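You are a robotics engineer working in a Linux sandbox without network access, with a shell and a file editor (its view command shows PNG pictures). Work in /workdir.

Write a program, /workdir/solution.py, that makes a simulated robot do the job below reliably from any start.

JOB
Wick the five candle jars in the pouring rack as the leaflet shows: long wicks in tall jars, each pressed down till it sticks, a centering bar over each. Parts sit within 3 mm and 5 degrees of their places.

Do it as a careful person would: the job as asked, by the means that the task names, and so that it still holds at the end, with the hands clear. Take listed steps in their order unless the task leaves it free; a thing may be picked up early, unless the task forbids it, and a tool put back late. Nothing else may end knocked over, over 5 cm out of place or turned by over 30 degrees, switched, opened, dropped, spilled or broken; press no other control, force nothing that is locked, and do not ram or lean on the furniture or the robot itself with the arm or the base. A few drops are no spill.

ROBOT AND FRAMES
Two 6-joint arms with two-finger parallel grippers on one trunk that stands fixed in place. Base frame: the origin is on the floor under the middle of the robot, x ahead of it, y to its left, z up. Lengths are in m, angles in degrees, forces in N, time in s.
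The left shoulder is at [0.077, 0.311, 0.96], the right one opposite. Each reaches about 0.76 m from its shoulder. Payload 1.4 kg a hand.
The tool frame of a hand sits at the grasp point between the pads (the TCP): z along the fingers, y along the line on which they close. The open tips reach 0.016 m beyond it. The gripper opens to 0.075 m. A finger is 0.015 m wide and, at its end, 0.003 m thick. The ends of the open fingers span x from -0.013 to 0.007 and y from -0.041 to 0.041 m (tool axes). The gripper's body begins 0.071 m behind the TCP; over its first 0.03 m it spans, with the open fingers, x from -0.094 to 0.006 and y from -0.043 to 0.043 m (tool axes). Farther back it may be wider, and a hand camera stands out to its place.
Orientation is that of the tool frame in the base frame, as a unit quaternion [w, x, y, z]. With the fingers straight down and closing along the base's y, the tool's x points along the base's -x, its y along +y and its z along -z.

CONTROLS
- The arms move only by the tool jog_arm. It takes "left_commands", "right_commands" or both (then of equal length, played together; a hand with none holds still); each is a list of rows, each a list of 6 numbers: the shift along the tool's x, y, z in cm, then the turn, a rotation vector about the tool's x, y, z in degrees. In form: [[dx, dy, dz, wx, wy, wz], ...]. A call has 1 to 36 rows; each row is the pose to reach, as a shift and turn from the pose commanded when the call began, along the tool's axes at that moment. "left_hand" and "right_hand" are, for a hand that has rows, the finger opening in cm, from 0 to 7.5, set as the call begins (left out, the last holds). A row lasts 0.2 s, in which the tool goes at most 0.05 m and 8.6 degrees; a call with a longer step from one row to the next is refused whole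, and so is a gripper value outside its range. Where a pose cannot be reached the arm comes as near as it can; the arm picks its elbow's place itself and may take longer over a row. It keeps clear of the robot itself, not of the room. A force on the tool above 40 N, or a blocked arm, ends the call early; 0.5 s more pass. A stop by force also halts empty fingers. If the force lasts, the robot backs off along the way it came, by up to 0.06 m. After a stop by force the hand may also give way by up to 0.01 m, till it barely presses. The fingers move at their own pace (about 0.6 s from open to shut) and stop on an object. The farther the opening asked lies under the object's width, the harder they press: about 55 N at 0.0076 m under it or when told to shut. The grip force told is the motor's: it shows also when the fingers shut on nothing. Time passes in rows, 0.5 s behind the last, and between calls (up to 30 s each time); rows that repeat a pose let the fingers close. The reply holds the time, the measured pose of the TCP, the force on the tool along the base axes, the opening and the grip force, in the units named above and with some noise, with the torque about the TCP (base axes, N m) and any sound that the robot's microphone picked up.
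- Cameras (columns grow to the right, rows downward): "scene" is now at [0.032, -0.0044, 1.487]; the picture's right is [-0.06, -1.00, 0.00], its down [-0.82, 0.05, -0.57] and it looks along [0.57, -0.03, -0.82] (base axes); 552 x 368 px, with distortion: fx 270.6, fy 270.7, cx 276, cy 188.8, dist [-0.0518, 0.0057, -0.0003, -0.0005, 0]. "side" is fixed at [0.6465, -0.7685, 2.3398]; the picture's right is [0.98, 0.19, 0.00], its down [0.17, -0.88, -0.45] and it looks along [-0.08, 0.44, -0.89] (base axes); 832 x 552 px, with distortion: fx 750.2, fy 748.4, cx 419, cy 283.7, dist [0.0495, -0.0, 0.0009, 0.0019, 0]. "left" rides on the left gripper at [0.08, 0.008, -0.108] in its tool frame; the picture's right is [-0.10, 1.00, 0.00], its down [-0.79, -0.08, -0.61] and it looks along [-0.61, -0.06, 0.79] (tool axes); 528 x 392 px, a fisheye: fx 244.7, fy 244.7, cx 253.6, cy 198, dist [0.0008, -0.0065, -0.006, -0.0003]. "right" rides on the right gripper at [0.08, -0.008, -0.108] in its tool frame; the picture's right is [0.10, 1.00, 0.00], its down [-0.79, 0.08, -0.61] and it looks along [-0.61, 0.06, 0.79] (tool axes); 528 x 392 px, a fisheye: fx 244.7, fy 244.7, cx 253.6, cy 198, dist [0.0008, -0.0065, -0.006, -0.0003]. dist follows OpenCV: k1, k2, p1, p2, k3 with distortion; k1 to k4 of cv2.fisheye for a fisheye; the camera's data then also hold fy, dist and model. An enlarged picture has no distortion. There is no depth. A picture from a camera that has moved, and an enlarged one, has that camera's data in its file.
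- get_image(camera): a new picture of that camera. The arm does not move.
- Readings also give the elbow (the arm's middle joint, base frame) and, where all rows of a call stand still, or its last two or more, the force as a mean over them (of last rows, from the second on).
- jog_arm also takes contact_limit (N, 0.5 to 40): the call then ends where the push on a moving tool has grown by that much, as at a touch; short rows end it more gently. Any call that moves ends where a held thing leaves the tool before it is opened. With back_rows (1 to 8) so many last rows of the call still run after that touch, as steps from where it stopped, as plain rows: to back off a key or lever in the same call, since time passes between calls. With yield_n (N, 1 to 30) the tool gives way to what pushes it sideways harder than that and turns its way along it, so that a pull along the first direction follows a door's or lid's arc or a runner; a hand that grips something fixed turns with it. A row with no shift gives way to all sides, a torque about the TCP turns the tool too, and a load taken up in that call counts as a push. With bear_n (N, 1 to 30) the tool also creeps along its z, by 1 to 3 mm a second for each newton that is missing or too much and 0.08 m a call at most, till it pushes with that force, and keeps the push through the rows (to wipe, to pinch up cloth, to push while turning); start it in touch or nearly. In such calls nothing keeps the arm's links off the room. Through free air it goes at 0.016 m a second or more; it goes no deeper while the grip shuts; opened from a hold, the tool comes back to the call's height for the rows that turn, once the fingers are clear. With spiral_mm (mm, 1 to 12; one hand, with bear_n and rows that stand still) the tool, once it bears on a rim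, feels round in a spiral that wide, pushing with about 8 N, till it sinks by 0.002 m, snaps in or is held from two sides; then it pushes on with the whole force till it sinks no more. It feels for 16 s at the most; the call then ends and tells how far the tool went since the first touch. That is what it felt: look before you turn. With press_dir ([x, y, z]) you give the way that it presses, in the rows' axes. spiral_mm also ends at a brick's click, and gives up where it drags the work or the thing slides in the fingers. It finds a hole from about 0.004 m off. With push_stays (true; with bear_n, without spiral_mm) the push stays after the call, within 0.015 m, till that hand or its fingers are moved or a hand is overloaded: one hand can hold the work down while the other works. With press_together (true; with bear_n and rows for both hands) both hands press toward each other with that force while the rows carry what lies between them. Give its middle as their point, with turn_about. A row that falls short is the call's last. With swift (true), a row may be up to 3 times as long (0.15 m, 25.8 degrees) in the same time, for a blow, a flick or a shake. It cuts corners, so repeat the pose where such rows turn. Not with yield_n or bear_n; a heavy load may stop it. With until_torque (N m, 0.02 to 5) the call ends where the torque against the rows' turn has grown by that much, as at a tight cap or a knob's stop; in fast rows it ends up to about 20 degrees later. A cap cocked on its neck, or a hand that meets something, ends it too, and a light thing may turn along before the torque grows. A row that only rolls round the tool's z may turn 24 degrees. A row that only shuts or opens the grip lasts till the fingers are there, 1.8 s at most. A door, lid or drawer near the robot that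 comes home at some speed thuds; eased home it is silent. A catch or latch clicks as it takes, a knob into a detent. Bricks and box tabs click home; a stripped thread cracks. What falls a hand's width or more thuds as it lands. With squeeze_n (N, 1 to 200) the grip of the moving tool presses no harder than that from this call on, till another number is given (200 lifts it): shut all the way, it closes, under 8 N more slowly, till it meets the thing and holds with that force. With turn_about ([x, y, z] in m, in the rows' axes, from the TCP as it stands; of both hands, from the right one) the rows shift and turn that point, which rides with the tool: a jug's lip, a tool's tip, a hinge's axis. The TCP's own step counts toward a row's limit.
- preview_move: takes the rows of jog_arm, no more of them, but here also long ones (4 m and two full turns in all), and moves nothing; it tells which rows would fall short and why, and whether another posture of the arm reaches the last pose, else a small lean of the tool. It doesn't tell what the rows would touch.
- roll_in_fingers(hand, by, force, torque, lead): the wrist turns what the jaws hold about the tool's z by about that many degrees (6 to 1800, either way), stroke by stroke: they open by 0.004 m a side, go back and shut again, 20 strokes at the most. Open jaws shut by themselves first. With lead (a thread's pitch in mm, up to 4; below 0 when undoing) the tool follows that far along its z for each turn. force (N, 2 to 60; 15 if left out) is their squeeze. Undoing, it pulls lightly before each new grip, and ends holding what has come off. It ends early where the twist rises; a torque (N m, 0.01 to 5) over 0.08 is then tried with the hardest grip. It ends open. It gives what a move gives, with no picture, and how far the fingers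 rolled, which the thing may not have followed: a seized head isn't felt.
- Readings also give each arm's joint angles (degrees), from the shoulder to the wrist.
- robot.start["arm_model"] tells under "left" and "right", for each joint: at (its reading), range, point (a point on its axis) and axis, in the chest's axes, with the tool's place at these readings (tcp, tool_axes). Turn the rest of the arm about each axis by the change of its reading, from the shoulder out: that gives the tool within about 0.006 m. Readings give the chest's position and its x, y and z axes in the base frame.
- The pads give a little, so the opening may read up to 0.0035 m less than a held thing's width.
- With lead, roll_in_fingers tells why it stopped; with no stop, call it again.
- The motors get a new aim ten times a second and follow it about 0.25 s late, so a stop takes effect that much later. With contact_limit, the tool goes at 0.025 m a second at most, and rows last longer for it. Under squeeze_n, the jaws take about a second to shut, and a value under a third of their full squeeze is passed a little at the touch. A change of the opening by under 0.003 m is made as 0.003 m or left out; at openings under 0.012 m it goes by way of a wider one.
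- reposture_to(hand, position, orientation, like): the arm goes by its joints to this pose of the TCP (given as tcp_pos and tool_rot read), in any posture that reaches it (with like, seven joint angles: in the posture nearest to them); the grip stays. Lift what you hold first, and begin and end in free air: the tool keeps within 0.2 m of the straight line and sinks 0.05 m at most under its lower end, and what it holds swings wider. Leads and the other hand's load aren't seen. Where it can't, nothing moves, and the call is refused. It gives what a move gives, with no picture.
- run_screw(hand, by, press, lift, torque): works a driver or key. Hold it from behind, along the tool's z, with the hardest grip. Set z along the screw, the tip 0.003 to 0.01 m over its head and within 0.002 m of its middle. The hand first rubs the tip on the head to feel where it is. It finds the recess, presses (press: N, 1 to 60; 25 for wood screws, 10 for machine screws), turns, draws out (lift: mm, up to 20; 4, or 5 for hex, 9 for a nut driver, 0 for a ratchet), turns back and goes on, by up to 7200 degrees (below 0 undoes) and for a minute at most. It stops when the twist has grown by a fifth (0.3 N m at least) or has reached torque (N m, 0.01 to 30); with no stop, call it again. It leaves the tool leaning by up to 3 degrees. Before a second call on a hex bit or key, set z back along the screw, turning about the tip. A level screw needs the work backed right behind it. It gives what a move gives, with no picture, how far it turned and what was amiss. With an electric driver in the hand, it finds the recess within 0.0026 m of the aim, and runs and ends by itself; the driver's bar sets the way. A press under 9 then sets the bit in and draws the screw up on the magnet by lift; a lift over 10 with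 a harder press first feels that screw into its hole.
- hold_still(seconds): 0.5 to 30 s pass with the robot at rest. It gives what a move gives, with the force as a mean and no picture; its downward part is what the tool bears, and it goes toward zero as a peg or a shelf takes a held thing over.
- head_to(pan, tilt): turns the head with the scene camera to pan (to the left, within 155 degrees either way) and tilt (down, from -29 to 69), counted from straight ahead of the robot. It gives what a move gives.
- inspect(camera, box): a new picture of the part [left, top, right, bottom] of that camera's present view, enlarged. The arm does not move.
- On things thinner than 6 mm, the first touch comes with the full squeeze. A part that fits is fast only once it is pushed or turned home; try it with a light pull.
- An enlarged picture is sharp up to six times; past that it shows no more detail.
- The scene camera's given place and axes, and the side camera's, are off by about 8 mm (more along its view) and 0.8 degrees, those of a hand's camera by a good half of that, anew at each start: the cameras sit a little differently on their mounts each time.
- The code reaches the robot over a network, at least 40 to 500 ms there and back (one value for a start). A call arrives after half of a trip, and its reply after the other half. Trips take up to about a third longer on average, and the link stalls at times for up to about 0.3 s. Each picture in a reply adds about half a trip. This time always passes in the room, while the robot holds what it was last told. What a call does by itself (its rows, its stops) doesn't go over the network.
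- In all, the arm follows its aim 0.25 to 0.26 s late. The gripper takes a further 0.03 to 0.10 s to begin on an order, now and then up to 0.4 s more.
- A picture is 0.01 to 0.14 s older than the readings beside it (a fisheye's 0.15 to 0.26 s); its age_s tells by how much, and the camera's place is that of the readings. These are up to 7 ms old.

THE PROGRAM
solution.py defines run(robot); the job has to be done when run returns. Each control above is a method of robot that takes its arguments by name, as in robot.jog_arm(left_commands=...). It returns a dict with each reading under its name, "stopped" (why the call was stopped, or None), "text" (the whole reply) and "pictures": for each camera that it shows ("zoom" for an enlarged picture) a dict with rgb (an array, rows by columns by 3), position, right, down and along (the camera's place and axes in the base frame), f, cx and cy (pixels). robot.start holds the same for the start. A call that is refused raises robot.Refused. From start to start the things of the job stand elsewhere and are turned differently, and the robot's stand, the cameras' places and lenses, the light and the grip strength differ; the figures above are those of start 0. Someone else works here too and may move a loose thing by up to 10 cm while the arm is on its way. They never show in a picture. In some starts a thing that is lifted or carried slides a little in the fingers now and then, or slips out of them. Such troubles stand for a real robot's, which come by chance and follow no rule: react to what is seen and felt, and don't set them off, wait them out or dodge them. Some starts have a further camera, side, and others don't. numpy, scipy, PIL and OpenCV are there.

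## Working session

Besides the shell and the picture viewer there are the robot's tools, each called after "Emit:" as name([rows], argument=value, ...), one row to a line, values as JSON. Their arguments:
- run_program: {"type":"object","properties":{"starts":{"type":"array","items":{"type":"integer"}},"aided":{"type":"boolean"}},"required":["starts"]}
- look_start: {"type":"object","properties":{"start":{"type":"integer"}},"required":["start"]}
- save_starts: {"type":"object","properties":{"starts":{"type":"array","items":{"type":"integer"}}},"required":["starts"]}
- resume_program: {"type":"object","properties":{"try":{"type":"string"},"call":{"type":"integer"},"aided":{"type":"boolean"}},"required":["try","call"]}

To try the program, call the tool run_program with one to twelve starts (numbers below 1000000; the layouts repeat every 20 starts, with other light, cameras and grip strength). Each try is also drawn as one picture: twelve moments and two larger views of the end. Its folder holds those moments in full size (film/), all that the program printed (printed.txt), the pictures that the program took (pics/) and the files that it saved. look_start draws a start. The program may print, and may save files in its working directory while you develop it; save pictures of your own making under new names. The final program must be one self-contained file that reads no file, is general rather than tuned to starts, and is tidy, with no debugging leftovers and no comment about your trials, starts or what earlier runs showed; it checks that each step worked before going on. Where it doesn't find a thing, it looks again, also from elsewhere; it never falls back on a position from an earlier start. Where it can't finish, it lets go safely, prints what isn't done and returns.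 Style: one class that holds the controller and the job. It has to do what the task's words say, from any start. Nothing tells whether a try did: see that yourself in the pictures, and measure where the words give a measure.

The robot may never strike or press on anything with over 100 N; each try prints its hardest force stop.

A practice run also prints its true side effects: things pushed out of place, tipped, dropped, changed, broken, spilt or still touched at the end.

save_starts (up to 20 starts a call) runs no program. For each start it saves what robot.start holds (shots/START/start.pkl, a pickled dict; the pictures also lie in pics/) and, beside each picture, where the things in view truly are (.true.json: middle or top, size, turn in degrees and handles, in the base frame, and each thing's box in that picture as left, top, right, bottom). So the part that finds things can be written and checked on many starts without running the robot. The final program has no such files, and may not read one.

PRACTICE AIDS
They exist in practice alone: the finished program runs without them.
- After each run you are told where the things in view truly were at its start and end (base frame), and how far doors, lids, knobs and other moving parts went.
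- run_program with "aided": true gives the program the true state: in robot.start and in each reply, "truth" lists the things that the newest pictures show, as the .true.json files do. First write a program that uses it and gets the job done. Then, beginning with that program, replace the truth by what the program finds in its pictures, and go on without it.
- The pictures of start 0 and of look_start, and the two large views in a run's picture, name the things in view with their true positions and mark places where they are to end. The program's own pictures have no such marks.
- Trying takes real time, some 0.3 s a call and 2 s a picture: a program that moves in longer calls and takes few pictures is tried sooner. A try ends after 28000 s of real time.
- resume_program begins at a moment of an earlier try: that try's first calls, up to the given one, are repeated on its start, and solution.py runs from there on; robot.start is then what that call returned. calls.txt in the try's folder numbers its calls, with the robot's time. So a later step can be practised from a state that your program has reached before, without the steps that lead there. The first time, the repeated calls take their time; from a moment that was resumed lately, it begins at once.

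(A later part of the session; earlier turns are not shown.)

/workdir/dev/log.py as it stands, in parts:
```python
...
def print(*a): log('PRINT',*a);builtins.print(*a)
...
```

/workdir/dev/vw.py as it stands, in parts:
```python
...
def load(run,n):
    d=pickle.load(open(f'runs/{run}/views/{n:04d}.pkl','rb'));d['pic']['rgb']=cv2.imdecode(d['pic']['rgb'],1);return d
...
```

```bash
cd /workdir && cat dev/vw.py && cat dev/log.py && sed -n 1,167p src/b_vision.py
```

```text
import sys;sys.path[:0]=['dev','.']
from t1 import *
def load(run,n):
    d=pickle.load(open(f'runs/{run}/views/{n:04d}.pkl','rb'));d['pic']['rgb']=cv2.imdecode(d['pic']['rgb'],1);return d
if __name__=='__main__':
    run=sys.argv[1];ims=[];raw='raw' in sys.argv
    for n in [int(a) for a in sys.argv[2:] if a!='raw']:
        d=load(run,n);im=overlay(SimpleNamespace(picture=d['pic']),[] if raw else [f for _,_,f in d['fits']],1.5)
        cv2.putText(im,f"{n} {d['hand']}",(5,25),0,.9,(255,255,0),2);ims.append(im)
    c=min(len(ims),3);k=600 if len(ims)>2 else 790;sheet(ims,'v/a.png',c,k,k)
import copy
_cache={}
def blank(run):
    if run not in _cache:_cache[run]=CandleWicker(SimpleNamespace(start=pickle.load(open(f'runs/{run}/start.pkl','rb'))))
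    w=copy.copy(_cache[run]);w.parts=[];w.arms={h:copy.copy(a) for h,a in w.arms.items()};w.stations=[{} for _ in range(5)];w.looked_at=[];return w
def rebuild(run,n):
    d=load(run,n)
    w=blank(run);sn=d['snap'];w.state=sn['state'];w.covariance=sn['cov'].astype(float)
    for k,sz,pose,par,sts,*x in sn['parts']:
        if (k,sz) not in _cache:_cache[k,sz]=new_part(k,sz)
        p=copy.copy(_cache[k,sz]);p.pose,p.parent,p.states=pose,par,sts;p.lost=False;p.play=NUDGE;p.flat=not p.grips;w.parts.append(p)
        if x:p.lost,p.play=x
        if k in('rack','board'):setattr(w,k,p)
    for p in w.parts:
        if isinstance(p.parent,int):p.parent=w.parts[p.parent]
    for h in HANDS:w.arms[h].reading,w.arms[h].opening=sn['arms'][h]
    return w,w.new_view(d['hand'],d['pic']),d

# ---- dev logging
import pickle, time, builtins, traceback, os
np.set_printoptions(precision=2,suppress=True,linewidth=220)
_out=open('out.txt','w');_t0=time.time();_n=[0,0];os.makedirs('views',exist_ok=True);os.makedirs('ck',exist_ok=True);_cur=[None,[]]
DEV_FAILS,DEV_TIME=12,9000
def log(*a): builtins.print(*a,file=_out,flush=True)
def print(*a): log('PRINT',*a);builtins.print(*a)
def f1(v):return '('+' '.join(f'{x:.1f}' for x in v)+')'
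def pstr(T): return f"{f1(T[:3,3]*1000)} t{tilt_of(T)/DEG:.1f} y{yaw_of(T)/DEG:.1f}"
def tstr(T):
    x=-T[:3,0];return f"{f1(T[:3,3]*1000)} head{np.arctan2(T[0,1]*-1,T[1,1])/DEG:.0f} lean{np.arcsin(T[2,0])/DEG:.0f} side{np.arcsin(T[2,1])/DEG:.0f}"
def _flush():
    v,fits=_cur
    if v is not None:
        p=dict(v.picture);p['rgb']=cv2.imencode('.jpg',p['rgb'],[1,96,cv2.IMWRITE_JPEG_SAMPLING_FACTOR,cv2.IMWRITE_JPEG_SAMPLING_FACTOR_444])[1]
        pickle.dump(dict(pic=p,hand=v.hand,fits=fits,snap=v.snap,note=getattr(v,'note',None)),open(f'views/{v.n:04d}.pkl','wb'))
    _cur[:]=[None,[]]
def slim(f):return SimpleNamespace(pose=f.pose,camera=f.camera,points=f.points.astype(np.float32),support=f.support.astype(np.float32),quality=f.quality)
def wrap(name):
    def deco(f):
        old=getattr(CandleWicker,name);setattr(CandleWicker,name,lambda s,*a,**k:f(old,s,*a,**k))
    return deco
def snap(s):
    return dict(state=s.state.copy(),cov=s.covariance.astype(np.float32),parts=[(p.kind,p.size,p.pose,(p.parent if p.parent is None or isinstance(p.parent,str) else ([i for i,q in enumerate(s.parts) if q is p.parent]+[None])[0]),p.states,False,p.play) for p in s.parts],arms={h:(a.reading,a.opening) for h,a in s.arms.items()})
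@wrap('new_view')
def _(old,s,hand,picture):
    _flush();v=old(s,hand,picture);_n[1]+=1;v.n=_n[1];v.snap=snap(s);_cur[0]=v;log(f"    view {v.n} {hand} f{picture['f']:.0f} grain {v.grain:.3f} call {s.robot.n}");return v
@wrap('track')
def _(old,s,view,part,*a,**k):
    T=s.where(part);rec=[];m=s.match
    def mm(*x):
        f=m(*x);rec.append(f);return f
    s.match=mm
    try:r=old(s,view,part,*a,**k)
    finally:del s.match
    d=twist_between(T,s.where(part))
    for f in rec:
        if f is not None and view is _cur[0]:_cur[1].append((part.kind,part.size,slim(f)))
    if r is not None or part.parent is not None or a or k:log(f"      {part.name}: {r}",' '.join('-' if f is None else f'q{f.quality:.2f}/s{f.strain:.0f}/v{f.share:.2f}' for f in rec),'d',f1(d[:3]*1000),f1(d[3:]/DEG),'now',pstr(s.where(part)))
    return r
@wrap('jog')
def _(old,s,hand,commands,**k):
    r=old(s,hand,commands,**k);a=s.arms[hand];d=twist_between(commands[-1],a.reading);R=s.reply
    log(f"    jog {hand} n{len(commands)} {k or ''} t{R['clock']:.0f} at",f1(s.where(hand)[:3,3]*1000),'lag',f1(d[:3]*1000),f1(d[3:]/DEG),'F',f1(R[hand+'_contact_force']),'w',R[hand+'_width'],'STOPPED '+r if r else '')
    extra=[l for l in R['text'].split('\n') if l.strip() and not l.startswith(('clock','left','right','chest','head pan')) and 'stops so far' not in l]
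    if extra:log('       TEXT',' | '.join(extra)[:400])
    return r
@wrap('steer')
def _(old,s,hand,tool,*a,**k):
    r=old(s,hand,tool,*a,**k);d=twist_between(tool,s.where(hand));log('      err',f1(d[:3]*1000),f1(d[3:]/DEG),'push',*a[:1],'trim',f1(s.arms[hand].trim[:3]*1000));return r
def _short(x):
    if isinstance(x,(str,int,bool,np.bool_)):return str(x)
    if isinstance(x,float):return f'{x:.4f}'
    if isinstance(x,np.ndarray) and x.shape==(4,4):return tstr(x) if x[2,2]<-.1 else pstr(x)
    if hasattr(x,'eyes'):return x.part.name+f' rise {x.rise*1000:.1f}'
    return getattr(x,'name','')
for _name in('travel','park','pick','release','put_down','insert','post_watch','study_rack','lift','bring','sink','bear_down','press_home','seat_part','sticks','check_station','lose','register','trace_fall','empty_hand','confirm','fill','spot_rack','find_board',"verify","forget","check_way_up",'calibrate_camera','back_off'):
    def _mk(name):
        @wrap(name)
        def _(old,s,*a,**k):
            log(('' if name in('fill','check_station') else '  ')+name.upper(),*map(_short,a),f'[{time.time()-_t0:.0f}s t{s.reply["clock"]:.0f}]');r=old(s,*a,**k)
            if name in('sink','sticks','seat_part','press_home'):log('  ->',name,r,f'risen {s.risen(a[0])*1000:.1f}')
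            elif name in('pick','check_station','confirm','calibrate_camera'):log('  ->',name,r)
            elif name=='spot_rack':log('  ->',name,r,r and pstr(s.where(s.rack)))
            elif name=='find_board':log('  ->',name,r,r and pstr(s.where(s.board)))
            return r
    _mk(_name)
@wrap('note_slide')
def _(old,s,task,*a):
    r=old(s,task,*a)
    if r>0:log(f'    slid {r*1000:.1f}')
    return r
@wrap('plan_move')
def _(old,s,*a):
    t=time.time();m=old(s,*a);log(f'  PLAN {m.hand} {m.part.name} at',pstr(s.where(m.part)),f'cost {m.cost:.1f} width {m.width*1000:.0f} tool',tstr(m.tool),'stop '+pstr(m.stop) if m.stop is not None else '',f'{time.time()-t:.0f}s');return m
@wrap('sits_well')
def _(old,s,part,station):
    r=old(s,part,station);log('  SITS',part.name,station,r,s.seat_error(part,station)/[MM,DEG]);return r
@wrap('note_failure')
def _(old,s,step,error,*a):
    log('FAILURE',step,repr(error),' < '.join(f'{f.name}:{f.lineno}' for f in traceback.extract_tb(error.__traceback__)[::-1] if f.name not in('_','<lambda>')));return old(s,step,error,*a)
def arms_report(s):
    for h in HANDS:x=s.state[s.arms[h].states];log(h,x[:10]/DEG,x[10:13]/MM,x[13:16]/DEG,x[TIP]/MM,x[MOUNT]*np.repeat([1000,57.3],3))
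class Proxy:
    def __init__(s,r):s._r=r;s.start=r.start;s.Refused=r.Refused;s.n=0;s.spent=Counter()
    def __getattr__(s,k):
        f=getattr(s._r,k)
        def g(*a,**kw):
            s.n+=1;t=time.time();r=f(*a,**kw);s.spent[k]+=time.time()-t
            if r.get('truth') and r.get('pictures'):
                s.truth=r['truth'];pickle.dump((s.n,r['truth']),open('truth.pkl','ab'))
            return r
        return g
def checkpoint(s,tag,**extra):
    r=s.robot;s.robot=None;rep=s.reply;s.reply={k:v for k,v in rep.items() if k not in('pictures','truth')}
    pickle.dump((s.__dict__,extra,r.n),open(f'ck/{tag}.pkl','wb'));s.robot=r;s.reply=rep;log('CHECKPOINT',tag,'call',r.n)
def restore(robot,path):
    d,extra,n=pickle.load(open(path,'rb'));s=CandleWicker(robot);s.__dict__.update(d);s.robot=Proxy(robot);s.robot.n=n;return s,extra
@wrap('put_right')
def _(old,s):
    checkpoint(s,str(s.robot.n))
    if sum(s.failures.values())>DEV_FAILS or time.time()-_t0>DEV_TIME:raise KeyError('dev cap')
    return old(s)
@wrap('survey')
def _(old,s):
    if getattr(s,'resumed',False):return
    old(s);arms_report(s)
    for p in s.parts:log(p.name,pstr(s.where(p)),getattr(p,"sure",""))
    checkpoint(s,'survey')
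@wrap('search_patch')
def _(old,s,middle,models,effort):
    log('  SEARCH_PATCH',f1(middle*1000),[m.name for m in models],effort,f'[{time.time()-_t0:.0f}s]');return old(s,middle,models,effort)
@wrap('look_over')
def _(old,s,hand,middle,*a):
    v=old(s,hand,middle,*a);log('  look_over',hand,f1(middle*1000),'none' if v is None else '')
    if v is not None:v.note=middle
    return v
@wrap('enter')
def _(old,s,hand,fit,belief):
    p=old(s,hand,fit,belief);log('    ENTER',p.name,f'{belief:.2f}',pstr(s.where(p)));_cur[1].append((p.kind,p.size,slim(fit)));return p
@wrap('absorb')
def _(old,s,hand,item,fit):
    if isinstance(item,str):log('    fingers',f'q{fit.quality:.2f}');_cur[1].append(('fingers',None,slim(fit)))
    return old(s,hand,item,fit)
def go(s):
    try:s.work()
    except Exception: log('CRASH',traceback.format_exc());builtins.print(traceback.format_exc())
    try:s.finish()
    except Exception: log('CRASH',traceback.format_exc());builtins.print(traceback.format_exc())
    _flush();arms_report(s);log('END',dict(s.failures),f'[{time.time()-_t0:.0f}s t{s.reply["clock"]:.0f} calls {s.robot.n}]',{k:round(v) for k,v in s.robot.spent.items()},'cpu',round(time.process_time()))
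def run(robot):
    pickle.dump(robot.start,open('start.pkl','wb'));go(CandleWicker(Proxy(robot)))
@wrap('find_in_hand')
def _(old,s,hand):
    p=s.arms[hand].holding;T=s.where(p);r=old(s,hand);log('  FIND_IN_HAND',p.name,r,f1(twist_between(T,s.where(p))/np.repeat([MM,DEG],3)));return r
@wrap('reconsider')
def _(old,s,view,part):
    a=part.name,pstr(s.where(part));rec=[];m=s.match
    def mm(*x):
        f=m(*x);rec.append(f);return f
    s.match=mm
    try:old(s,view,part)
    finally:del s.match
    b=part.name,pstr(s.where(part));log('      reconsider',*a,[f and f'{evidence(view,f):.0f}/{f.quality:.2f}' for f in rec])
    if a!=b:log('  CHANGED',*a,'->',*b)
# ---------------------------------------------------------------- pictures

def camera_pose(picture):
    axes = np.c_[picture["right"], picture["down"], picture["along"]]
    return frame(picture["position"], Rotation.from_matrix(axes).as_matrix())


def project(picture, camera, points):
    """The pixels at which a camera at this pose sees the points."""
    x, y, z = np.moveaxis((points - camera[:3, 3]) @ camera[:3, :3], -1, 0)
    if picture.get("model") == "fisheye":
        off_axis = np.maximum(np.hypot(x, y), 1e-9)
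        angle = np.arctan2(off_axis, z)
        bent = np.minimum(angle, 1.3) ** 2
        scale = angle * np.polyval([*picture["dist"][::-1], 1], bent) / off_axis
    else:
        scale = 1 / np.maximum(z, 1e-3)
    return np.stack([picture["cx"] + picture["f"] * x * scale,
                     picture["cy"] + picture["f"] * y * scale], axis=-1)


def picture_size(picture):
    return np.array(picture["rgb"].shape[1::-1])


def in_picture(picture, pixels):
    return ((pixels > 3) & (pixels < picture_size(picture) - 4)).all(-1)


def sample(image, pixels):
    pixels = pixels.astype(np.float32)
    return cv2.remap(image, pixels[..., 0], pixels[..., 1], cv2.INTER_LINEAR,
                     borderMode=cv2.BORDER_REPLICATE)


def edge_field(image, floor):
    """Edge strength (0 to 1) times the cosine and sine of twice the edge normal's angle."""
    across = cv2.Sobel(image, cv2.CV_32F, 1, 0, scale=1 / 8)
    down = cv2.Sobel(image, cv2.CV_32F, 0, 1, scale=1 / 8)
    xx, yy, xy = (across ** 2).sum(2), (down ** 2).sum(2), (across * down).sum(2)
    return np.dstack([xx - yy, 2 * xy]) / (xx + yy + floor ** 2)[..., None]


def edge_maps(view, shrink):
    """How well an edge of each of 12 directions fits at each pixel of the shrunk picture."""
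    if shrink not in view.maps:
        small, free = (cv2.resize(image, None, fx=1 / shrink, fy=1 / shrink, interpolation=cv2.INTER_AREA)
                       for image in (view.image, view.free))
        field = edge_field(small, 0.03) * free[..., None]
        field[[0, -1]] = field[:, [0, -1]] = 0
        strength = np.linalg.norm(field, axis=2)
        angles = np.arange(12) * np.pi / 6
        view.maps[shrink] = np.array([
            np.maximum(2 * (field @ np.float32([np.cos(a), np.sin(a)])) - strength, -0.3 * strength)
            for a in angles])
    return view.maps[shrink]


def outline_scores(view, pixels, normals, shrink):
    """How well outlines lie on edges; `pixels` is indexed by point, outline and coordinate."""
    maps = edge_maps(view, shrink)
    spots = (pixels.astype(np.float32) + 0.5) / shrink - 0.5
    direction = np.round(np.arctan2(normals[:, 1], normals[:, 0]) * 12 / np.pi).astype(int) % 12
    spots[..., 1] = spots[..., 1].clip(0, maps.shape[1] - 1) + direction[:, None] * maps.shape[1]
    return cv2.remap(maps.reshape(-1, maps.shape[2]), spots, None, cv2.INTER_NEAREST).mean(0)


def square_grid(reach, pitch):
    steps = np.arange(-np.ceil(reach / pitch), np.ceil(reach / pitch) + 1) * pitch
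    return np.stack(np.meshgrid(steps, steps), axis=2).reshape(-1, 2).astype(np.float32)


def best_shift(view, seen, reach, shrink):
    """The shift in the picture, up to `reach` pixels, that lays an outline best on edges."""
    every, shifts = 1 + len(seen.pixels) // 90, square_grid(min(reach, 85 * shrink), shrink)
    scores = outline_scores(view, seen.pixels[::every, None] + shifts, seen.normals[::every], shrink)
    return scores.max(), shifts[scores.argmax()]


def is_fallen_wick(part, pose):
    """Such a wick's tab mirrors the board; it is known by the bright line of its cord."""
    return part.kind == "wick" and tilt_of(pose) > 60 * DEG


def swatch_of(part, pose):
    """The world points at which a part's colour is judged."""
    if is_fallen_wick(part, pose):
        return carry(pose, np.outer(np.linspace(0.015, part.height - 0.005, 8), UP))
    return carry(pose, part.swatch)


def off_colour(view, part, pose, pixels):
    """How far the colours at some pixels lie outside a part's range."""
    if is_fallen_wick(part, pose):
        return np.maximum(0.08 - sample(view.ridges, pixels), 0)
    warmth = sample(view.warmth, pixels)
    return np.maximum(np.maximum(part.warmth[0] - warmth, warmth - part.warmth[1]), 0)


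def colour_error(view, fit):
    """How far a fit's colour is off. A tall jar's wall mirrors the bench, so only its bluest points count."""
    if len(fit.swatch) < 3:
        return 0.0
    errors = off_colour(view, fit.part, fit.pose, project(view.picture, fit.camera, fit.swatch)[None])
    return np.quantile(errors, 0.25 if fit.part.name == "tall jar" else 0.5)


def own_edges(view, fit):
    """For each edge point of a fit, how well it is found on an edge that no other part has claimed."""
    return fit.support * sample(view.free, project(view.picture, fit.camera, fit.points)[None])[0]


def merit(view, fit):
    """How sure it is that a fit shows a part: its edges have to show in every direction."""
    found, normals = own_edges(view, fit), fit.normals
    shares = np.linalg.eigvals(np.linalg.solve(normals.T @ normals + 2 * np.eye(2), normals.T * found @ normals))
    least = min(found.mean(), shares.real.min() + 0.15)
    return least * min(1, fit.share + 0.4) - 0.002 * fit.strain - 3 * colour_error(view, fit)


def evidence(view, fit):
    """How much of a picture a fit explains; of rival fits, the right one explains most."""
    return (own_edges(view, fit) - 0.38).sum() - 0.3 * fit.strain


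def edge_peaks(view, pixels, normals, reach):
    """Edges along each normal: half-pixel offsets, strengths (0 to 1) and exact offsets."""
    offsets = np.arange(-2 * reach - 3, 2 * reach + 4) / 2
    line = pixels[:, None] + offsets[:, None] * normals[:, None]
    along = normals[:, None, ::-1] * [1, -1]
    profile = sum(sample(view.image, line + k * along) for k in (-3, -1.5, 0, 1.5, 3)) / 5
    slope = np.linalg.norm(profile[:, 3:] - profile[:, :-3], axis=2) / 1.5
    before, here, after = slope[:, :-2], slope[:, 1:-1], slope[:, 2:]
    offsets = offsets[1:-4] + 0.75
    strength = np.where((here >= before) & (here > after), here ** 2 / (here ** 2 + view.grain ** 2), 0)
    exact = offsets + 0.25 * (before - after) / np.minimum(before - 2 * here + after, -1e-9)
    return offsets, strength, np.where(strength > 0, exact, offsets)


def settle(peaks, slopes, noise, prior, pull, starts, widths):
    """Pull trial twists onto the nearest edges, ever more sharply; return the best.

    `slopes` tells how each edge point moves along its normal with a twist. Also returns
    each point's edge offset and its support (0 to 1) at the best twist.
    """
    offsets, strength, exact = peaks
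    points, twists = np.arange(len(slopes)), starts
    products = (slopes[:, :, None] * slopes[:, None, :]).reshape(-1, 36)

    def lookup(table):
        index = np.round((twists @ slopes.T - offsets[0]) * 2).astype(int)
        return table[points, np.clip(index, 0, len(offsets) - 1)]

    for width in widths:
        mass, moment = (gaussian_filter1d(table, 2 * width, axis=1, mode="constant") * 5 * width
                        for table in (strength, strength * exact))
        target, support = moment / np.maximum(mass, 1e-9), np.minimum(mass, 1)
        for _ in range(3):
            weight = lookup(support) / (noise ** 2 + 2 * max(width - widths[-1], 0) ** 2)
            normal = (weight @ products).reshape(-1, 6, 6) + prior
            right = (weight * lookup(target)) @ slopes + prior @ pull
            twists = np.linalg.solve(normal, right[..., None])[..., 0]
    strain = (((twists - pull) @ prior) * (twists - pull)).sum(1)
    best = np.argmax(lookup(support).mean(1) - 0.004 * strain)
    return twists[best], lookup(target)[best], lookup(support)[best]
```

```bash
cd /workdir && export OMP_NUM_THREADS=1 && python dev/vw.py 021_start1048 19 20 raw && grep -n -A8 "FIND_BOARD" runs/021_start1048/out.txt | head -30; grep -n "def new_part" -A60 src/a_head.py | head -120
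```

```text
78:  FIND_BOARD [134s t90]
79-  TRAVEL left (361.1 150.9 1045.9) head30 lean-30 side0 [134s t90]
80-    jog left n10  t93 at (360.3 149.7 1043.4) lag (-0.8 -1.2 -2.7) (0.1 0.5 -0.3) F (1.9 -1.3 0.2) w 0.075 
81-    view 19 left f244 grain 0.054 call 39
82-  look_over left (528.2 255.3 750.0) 
83-  TRAVEL right (399.1 -290.8 1076.8) head30 lean-20 side0 [138s t93]
84-    jog right n11  t97 at (397.7 -293.2 1078.4) lag (-1.3 -2.6 1.7) (0.1 -0.3 -0.9) F (-1.2 0.2 -1.0) w 0.075 
85-    view 20 right f240 grain 0.032 call 41
86-  look_over right (528.2 -224.7 750.0) 
435:def new_part(kind, size=None):
436-    height = {"jar": JAR_HEIGHT.get(size), "wick": WICK_HEIGHT.get(size),
437-              "bar": BAR_TOP, "rack": RING_TOP, "board": 0.0}[kind]
438-    edges = {"jar": lambda: jar_edges(height), "wick": lambda: wick_edges(height),
439-             "bar": bar_edges, "rack": rack_edges, "board": board_edges}[kind]()
440-    name = name_of(kind, size)
441-    part = SimpleNamespace(kind=kind, size=size, name=name, height=height, edges=numbered(edges),
442-                           skin=surface_points(kind, height), swatch=colour_points(kind, height),
443-                           warmth=WARMTH.get(name) or WARMTH[kind], round=kind in ("jar", "wick"),
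444-                           weight=JAR_WEIGHT[size] if kind == "jar" else 0.0)
445-    part.grips = grips(part) if kind in KINDS else []
446-    return part
447-
448-
449-def symmetries(part):
450-    """Turns about a part's axis that leave it looking the same."""
451-    count = 2 if part.kind == "bar" else 24
452-    return np.array([level_frame((0, 0, 0), 2 * np.pi * k / count) for k in range(count)])
453-
454-
455-def nearest_spin(part, pose):
456-    """The turn about its axis, of those that leave a part looking the same, that is nearest to a pose's."""
457-    yaw = yaw_of(pose)
458-    return level_frame((0, 0, 0), yaw if part.round else np.pi * round(yaw / np.pi))
459-
460-
461-def attitudes(kind, fallen):
462-    """The ways in which a part may stand, or lie if `fallen`: rolls about its x axis and yaws to try."""
463-    standing, lying = {
464-        "jar": ([(0, [0]), (18, range(0, 360, 36))], [(90, range(0, 360, 15)), (180, [0])]),
465-        "wick": ([(0, [0])], [(96, range(0, 360, 4))]),
466-        "bar": ([(0, range(0, 180, 6)), (180, range(0, 180, 6))], [(90, range(0, 360, 6))])}[kind]
467-    return standing + lying * fallen
468-
469-
470-def resting(part, attitude, spot):
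471-    """The pose of a part, turned as `attitude`, that lies on a level top with its middle over `spot`."""
472-    lowest = (part.skin @ attitude.T)[:, 2].min()
473-    return frame(spot - UP * lowest - attitude[:, 2] * [1, 1, 0] * part.height / 2, attitude)
474-
475-
476-def settled(part, pose):
477-    """The pose into which a part tips when it is let go on the board in this one."""
478-    tilt = tilt_of(pose)
479-    roll = min(np.array(ROLLS[part.kind]) * DEG, key=lambda roll: abs(roll - tilt))
480-    attitude = turn(unit(np.cross(UP, pose[:3, 2])) * (roll - tilt)) @ pose[:3, :3]
481-    if not part.round:
482-        attitude = turn(np.cross(attitude[:, 0], unit(attitude[:, 0] * [1, 1, 0]))) @ attitude
483-    return resting(part, attitude, np.array([*carry(pose, UP * part.height / 2)[:2], BOARD]))
484-
485-
486-def grips(part):
487-    """Ways to hold a part: the tool's pose in the part's frame, the width held and a cost."""
488-    if part.kind == "jar":
489-        spots = [(UP * (part.height - depth), 0, 2 * JAR_RADIUS, 0.004, cost)
490-                 for depth, cost in ((0.014, 0), (0.008, 0.5))]
491-    elif part.kind == "wick":
492-        spots = [(UP * (part.height - depth), 0, 2 * WICK_RADIUS, along, cost)
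493-                 for depth, along, cost in ((0.011, 0.005, 0), (0.012, 0.0135, 1.5), (0.03, 0.013, 2))]
494-    else:
495-        middle, (length, width) = (BAR_UNDERSIDE + BAR_TOP) / 2, 2 * np.array(BAR_HALF)
```

View /workdir/v/a.png

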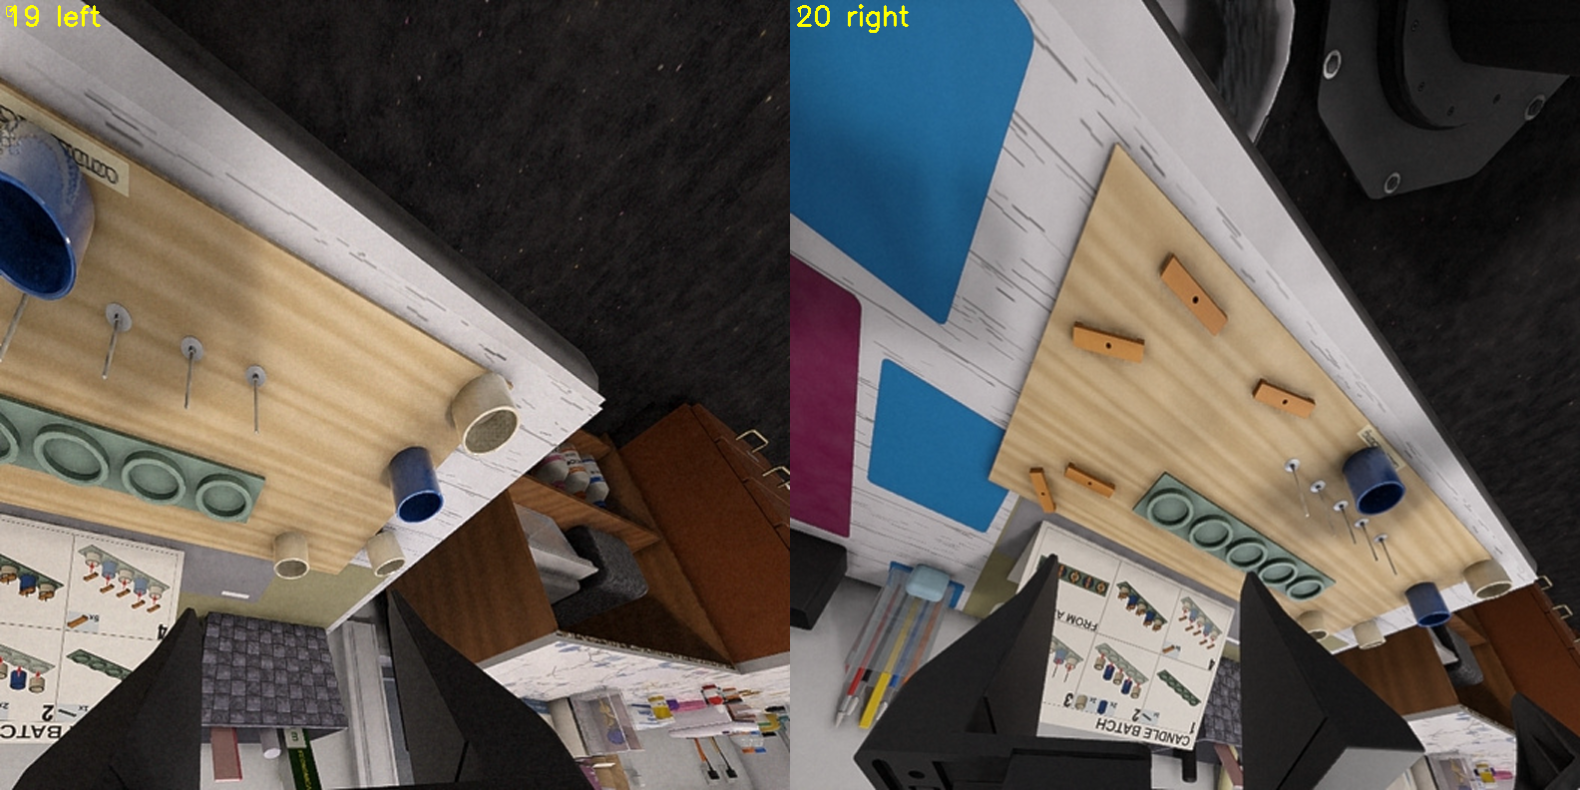

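```bash
cd /workdir && grep -n "def board_edges" -A14 src/a_head.py; grep -n "def colour_points" -A22 src/a_head.py; grep -n "^WARMTH\|^BOARD\|^TABLE" -A2 src/a_head.py; grep -n "def new_view" -A22 src/c_filter.py; grep -n "def seen_edges" -A30 src/c_filter.py; grep -n "self.board" src/*.py
```

```text
337:def board_edges():
338-    return block_edges(BOARD_BODY[0].min(0), BOARD_BODY[0].max(0), 0.006)
339-
340-
341-def jar_edges(height):
342-    inner, lip, foot = JAR_RADIUS - JAR_WALL, LIP_BEVEL, BASE_BEVEL
343-    return [circle_edge(JAR_RADIUS - lip, height - lip, 80, -lip, outward=-1, upward=0.1),
344-            circle_edge(inner + lip, height - lip, 80, lip, outward=1, upward=0.1),
345-            circle_edge(inner, JAR_FLOOR, 36, outward=-1, upward=0),
346-            circle_edge(RECESS_MOUTH, JAR_FLOOR, 24),
347-            circle_edge(RECESS_RADIUS, RECESS_FLOOR, 16),
348-            circle_edge(JAR_RADIUS - foot, foot, 80, -foot, outward=1, upward=0),
349-            circle_edge(JAR_RADIUS - foot, foot, 80, foot, outward=-1, upward=-0.1),
350-            *rod_edges(JAR_RADIUS, 0.002, height - 0.002, 14)]
351-
421:def colour_points(kind, height):
422-    """Points at which a part shows its own colour from any side."""
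423-    if kind == "jar":
424-        return np.vstack([circle_edge(0.016, z, 4)[:, :3] for z in np.linspace(0.008, height - 0.005, 3)])
425-    if kind == "wick":
426-        return circle_edge(0.006, TAB_THICKNESS, 8)[:, :3]
427-    (length, width), z = {"bar": (BAR_HALF, 0.009), "rack": (RACK_HALF, RACK_PLATE), "board": (BOARD_HALF, 0)}[kind]
428-    return np.array([(x * length, y * width, z) for x in np.linspace(-0.85, 0.85, 6) for y in (-0.5, 0.5)])
429-
430-
431-def name_of(kind, size):
432-    return f"{size} {kind}" if kind in ("jar", "wick") else kind
433-
434-
435-def new_part(kind, size=None):
436-    height = {"jar": JAR_HEIGHT.get(size), "wick": WICK_HEIGHT.get(size),
437-              "bar": BAR_TOP, "rack": RING_TOP, "board": 0.0}[kind]
438-    edges = {"jar": lambda: jar_edges(height), "wick": lambda: wick_edges(height),
439-             "bar": bar_edges, "rack": rack_edges, "board": board_edges}[kind]()
440-    name = name_of(kind, size)
441-    part = SimpleNamespace(kind=kind, size=size, name=name, height=height, edges=numbered(edges),
442-                           skin=surface_points(kind, height), swatch=colour_points(kind, height),
443-                           warmth=WARMTH.get(name) or WARMTH[kind], round=kind in ("jar", "wick"),
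28:BOARD, BOARD_THICKNESS, BOARD_HALF = 0.75, 0.011, (0.168, 0.378)
29:TABLE = BOARD - BOARD_THICKNESS
30-RACK_HALF = (0.195, 0.039)
31-RACK_PLATE, RACK_PITCH, RING_TOP = 0.008, 0.078, 0.02
--
51:WARMTH = {"rack": (-0.25, 0.18), "board": (0.22, 0.75), "tall jar": (-1.6, -0.18), "short jar": (0.09, 0.42),
52-          "wick": (-0.25, 0.24), "bar": (0.58, 1.4)}
53-FAIR_FIT, SURE_FIT = 0.5, 0.75          # shares of a model's edges found in a picture
--
206:BOARD_BODY = block((-BOARD_HALF[0], BOARD_HALF[0]), (-BOARD_HALF[1], BOARD_HALF[1]),
207-                   (-BOARD_THICKNESS, 0))
208-# Balls (x, y, z, radius) in the tool frame that cover a hand.
161:    def new_view(self, hand, picture):
162-        self.note_motion(hand, camera_pose(picture) @ inverse(self.arms[hand].mount))
163-        image = cv2.GaussianBlur(np.log(picture["rgb"].astype(np.float32) + 20), (0, 0), 0.8)
164-        steps = np.linalg.norm(np.diff(image[::3], axis=1), axis=2)
165-        grain = max(0.008, 2.5 * float(np.percentile(steps, 40)))
166-        cord = np.ones((int(picture["f"] / 70) * 2 + 3,) * 2)
167-        ridges = cv2.dilate(cv2.morphologyEx(image[..., 2], cv2.MORPH_TOPHAT, cord), np.ones((3, 3)))
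168-        return SimpleNamespace(hand=hand, picture=picture, image=image, grain=grain, maps={}, ridges=ridges,
169-                               warmth=image[..., 0] - image[..., 2], free=np.ones(image.shape[:2], np.float32))
170-
171-    def look(self, hand, points):
172-        """A picture from a hand, enlarged to show the given world points."""
173-        time.sleep(self.unrest)
174-        self.unrest = 0
175-        lens = self.arms[hand].lens
176-        pixels = project(lens, self.camera(hand)[0], points)
177-        low = np.array([lens["cx"], lens["cy"]]) - LENS_FIELD
178-        high = np.minimum(low + 2 * LENS_FIELD, picture_size(lens) - 1)
179-        pixels = np.clip(pixels, low, high)
180-        half = np.maximum(np.ptp(pixels, axis=0) / 2 + 8, 40)
181-        middle = np.clip((pixels.min(0) + pixels.max(0)) / 2, low + 40, high - 40)
182-        box = np.r_[np.maximum(middle - half, low), np.minimum(middle + half, high)]
183-        reply = self.robot.inspect(camera=hand, box=[int(side) for side in box])
207:    def seen_edges(self, view, camera, part, pose, hidden):
208-        """The part's visible edge points: their places, pixels, normals and edge numbers, and
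209-        their share of all that face the camera."""
210-        eye = carry(inverse(pose), camera[:3, 3])
211-        points, facing = outline(part.edges, eye)
212-        if part.kind != "fingers":
213-            facing &= ~hidden_by_part(part, eye, points, own=True)
214-        points, tangents = carry(pose, points[facing]), part.edges[facing, 3:6] @ pose[:3, :3].T
215-        pixels = project(view.picture, camera, points)
216-        along = project(view.picture, camera, points + 1e-4 * tangents) - pixels
217-        shown = in_picture(view.picture, pixels)
218-        if hidden is not None and shown.any():
219-            shown[shown] = ~hidden(camera[:3, 3], points[shown])
220-        return SimpleNamespace(points=points[shown], pixels=pixels[shown], share=shown.mean(),
221-                               normals=unit(along[shown, ::-1] * [1, -1]),
222-                               numbers=part.edges[facing, -1][shown].astype(int))
223-
224-    def pixel_slopes(self, view, camera, pose, points):
225-        """How the points' pixels move with a twist of the part."""
226-        pixels = project(view.picture, camera, points)
227-        by_shift = np.stack([project(view.picture, camera, points + 1e-5 * axis) - pixels
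228-                             for axis in np.eye(3)], axis=2) / 1e-5
229-        return np.concatenate([by_shift, np.cross((points - pose[:3, 3])[:, None], by_shift)], axis=2)
230-
231-    def refine(self, view, camera, part, pose, expected, spread, reach, hidden):
232-        """Fit a part's edges from a pose that is within `reach` pixels of the truth."""
233-        prior = np.linalg.inv(spread)
234-        for trials, reach in ((40, reach), (12, min(reach, 4)), (1, 2)):
235-            seen = self.seen_edges(view, camera, part, pose, hidden)
236-            count = len(seen.points)
237-            if count < 15:
src/c_filter.py:10:        self.board = None
src/e_move.py:120:        if self.board is not None:
src/e_move.py:121:            pose = self.where(self.board)
src/f_find.py:129:        board, views = self.board or new_part("board"), []
src/f_find.py:144:        self.board = board
src/f_find.py:149:        return (BOARD_HALF - np.abs(carry(inverse(self.where(self.board)), points)[..., :2])).min(-1)
src/f_find.py:182:        back = self.where(self.board)[0, 3] + BOARD_HALF[0] + 0.06 * (not thin) + 0.02 * effort
src/f_find.py:297:        return list(carry(self.where(self.board), [(0.115 * x, 0.11 * y, 0) for x, y in spots]))
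src/g_plan.py:54:        spots = carry(self.where(self.board), grid * (np.r_[BOARD_HALF, 0] - 0.04))
src/g_plan.py:55:        others = self.obstacles(but=[part, self.board])
```

```bash
cd /workdir && ls runs | awk -F_ '{print $1}' | sort | uniq -c | tr '\n' ' '; ls shots | tr '\n' ' '; python - <<'E'
import json,glob
f=sorted(glob.glob('shots/8/pics/*.true.json'))
print(f)
d=json.load(open(f[0]));print(str(d)[:1500])
E
ls runs/021_start1048; cat dev/t1.py | head -40
```

```text
      1 002       1 003       1 004       3 005       1 006       2 007       2 008       2 009       3 010       2 011       6 012       1 013       2 014       6 015      12 016      12 017      12 018      12 019      12 020      12 021 0 1 10 11 12 13 14 15 16 17 18 19 2 3 4 5 6 7 8 9 ['shots/8/pics/000_left.true.json', 'shots/8/pics/000_right.true.json', 'shots/8/pics/000_scene.true.json', 'shots/8/pics/000_side.true.json']
{'time_s': 0.0, 'things': [{'name': 'pouring rack', 'centre': [0.595, 0.02, 0.76], 'size': [0.39, 0.078, 0.02], 'yaw': -90.0, 'tilt': 0, 'foot_top_z': [0.75, 0.771], 'box': [95, 213, 263, 255]}, {'name': 'short candle jar', 'centre': [0.392, 0.377, 0.774], 'size': [0.05, 0.05, 0.048], 'yaw': -54.0, 'tilt': 0, 'foot_top_z': [0.749, 0.798], 'box': [336, 115, 378, 160]}, {'name': 'centering bar', 'centre': [0.676, -0.292, 0.757], 'size': [0.066, 0.016, 0.013], 'yaw': 38.0, 'tilt': 0, 'foot_top_z': [0.751, 0.764], 'box': [76, 247, 98, 264]}, {'name': 'tall candle jar', 'centre': [0.479, 0.364, 0.783], 'size': [0.05, 0.05, 0.066], 'yaw': -166.0, 'tilt': 0, 'foot_top_z': [0.75, 0.816], 'box': [326, 164, 364, 207]}, {'name': 'centering bar', 'centre': [0.623, -0.248, 0.757], 'size': [0.066, 0.016, 0.013], 'yaw': 93.0, 'tilt': 0, 'foot_top_z': [0.75, 0.764], 'box': [79, 238, 100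, 250]}, {'name': 'short candle jar', 'centre': [0.657, 0.289, 0.775], 'size': [0.05, 0.05, 0.048], 'yaw': -114.0, 'tilt': 0, 'foot_top_z': [0.751, 0.799], 'box': [286, 238, 312, 270]}, {'name': 'centering bar', 'centre': [0.473, -0.306, 0.756], 'size': [0.066, 0.016, 0.013], 'yaw': 113.0, 'tilt': 0, 'foot_top_z': [0.75, 0.763], 'box': [41, 193, 55, 209]}, {'name': 'tall candle jar', 'centre': [0.402, 0.021, 0.783], 'size': [0.05, 0.05, 0.066], 'yaw': -162.0, 'tilt': 0, 'foot_top_z': [0.749, 0.816], 'box': [112, 142, 154, 189]}, {'name': 'centering bar', 'centre': [0.4, -0.262, 0.756], 'size': [0.066, 0.016, 0
calls.txt
ck
film
film.png
out.txt
pics
printed.txt
solution.py
start.pkl
views
import sys,pickle,time;sys.path[:0]=['dev','.']
import main as m;from main import *;from sheet import sheet
np.set_printoptions(precision=2,suppress=True,linewidth=200)
def overlay(view,fits,k=1.5):
    im=cv2.resize(view.picture['rgb'],None,fx=k,fy=k,interpolation=cv2.INTER_CUBIC)
    for f in fits:
        if f is None: continue
        for x,s in zip(project(view.picture,f.camera,f.points),f.support):
            cv2.circle(im,tuple(int(a) for a in np.round(((x+.5)*k-.5)*8)),8,(0,255,0) if s>.4 else (255,0,0),-1,cv2.LINE_AA,3)
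    return im
def part_of(t):
    n=t['name'];kind=n.split()[-1];size={'short':'short','tall':'tall','long':'tall'}.get(n.split()[0]);p=new_part(kind,size)
    return p,level_frame([*t['centre'][:2],round(t['foot_top_z'][0]/.011-.18)*.011+.002],t['yaw']*DEG)
def feed(w,l):
    w.reply=l['read']
    for h in HANDS:w.arms[h].opening=l['read'][h+'_width'];w.note_motion(h,w.reading(h))
    return w.new_view(l['h'],l['pic'])
if __name__=='__main__':
  ims=[]
  for run in('005_start1','005_start9','005_start14'):
    st=pickle.load(open(f'runs/{run}/start.pkl','rb'));L=pickle.load(open(f'runs/{run}/log.pkl','rb'))
    w=CandleWicker(SimpleNamespace(start=st))
    a=w.arms['right'];q=np.array([[.3,.4,1.2,.9,1.2,-1.]]);print(backward(a,forward(a,q[0])[0][None]))
    for t in st['truth']:
        if t['tilt']==0:p,T=part_of(t);w.add_part(p,T,[MM,MM,.1*MM,.1*DEG,.1*DEG,.5*DEG])
    rack=[p for p in w.parts if p.kind=='rack'][0];out=[];t0=time.time()
    for l in L:
        v=feed(w,l)
        if l['tag']=='finger':
            f=w.fit_known(v,l['h'],SimpleNamespace(kind='fingers',edges=np.vstack(finger_edges(l['read'][l['h']+'_width']))));w.absorb(l['h'],l['h'],f)
            print(l['h'],round(f.quality,2),round(f.strain,1),w.state[w.arms[l['h']].states[MOUNT]]*np.repeat([1000,57.3],3))
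            if run=='005_start1' and l['h']=='left':ims.append(overlay(v,[f]))
        if l['tag']=='calz':
            f=w.fit_known(v,rack);out.append(f'{f.quality:.2f}/{f.strain:.0f}')
            if f.quality>.5:w.absorb(l['h'],rack,f)
    print(' '.join(out),time.time()-t0)
    for h in HANDS:x=w.state[w.arms[h].states];print(x[:10]/DEG,x[10:13]/MM,x[13:16]/DEG,x[TIP]/MM,x[MOUNT]*np.repeat([1000,57.3],3))
    pickle.dump((w.state,w.covariance,[p.pose for p in w.parts]),open(f'dev/{run}.pkl','wb'))
  sheet(ims,'v/a.png',3,600,600)
```

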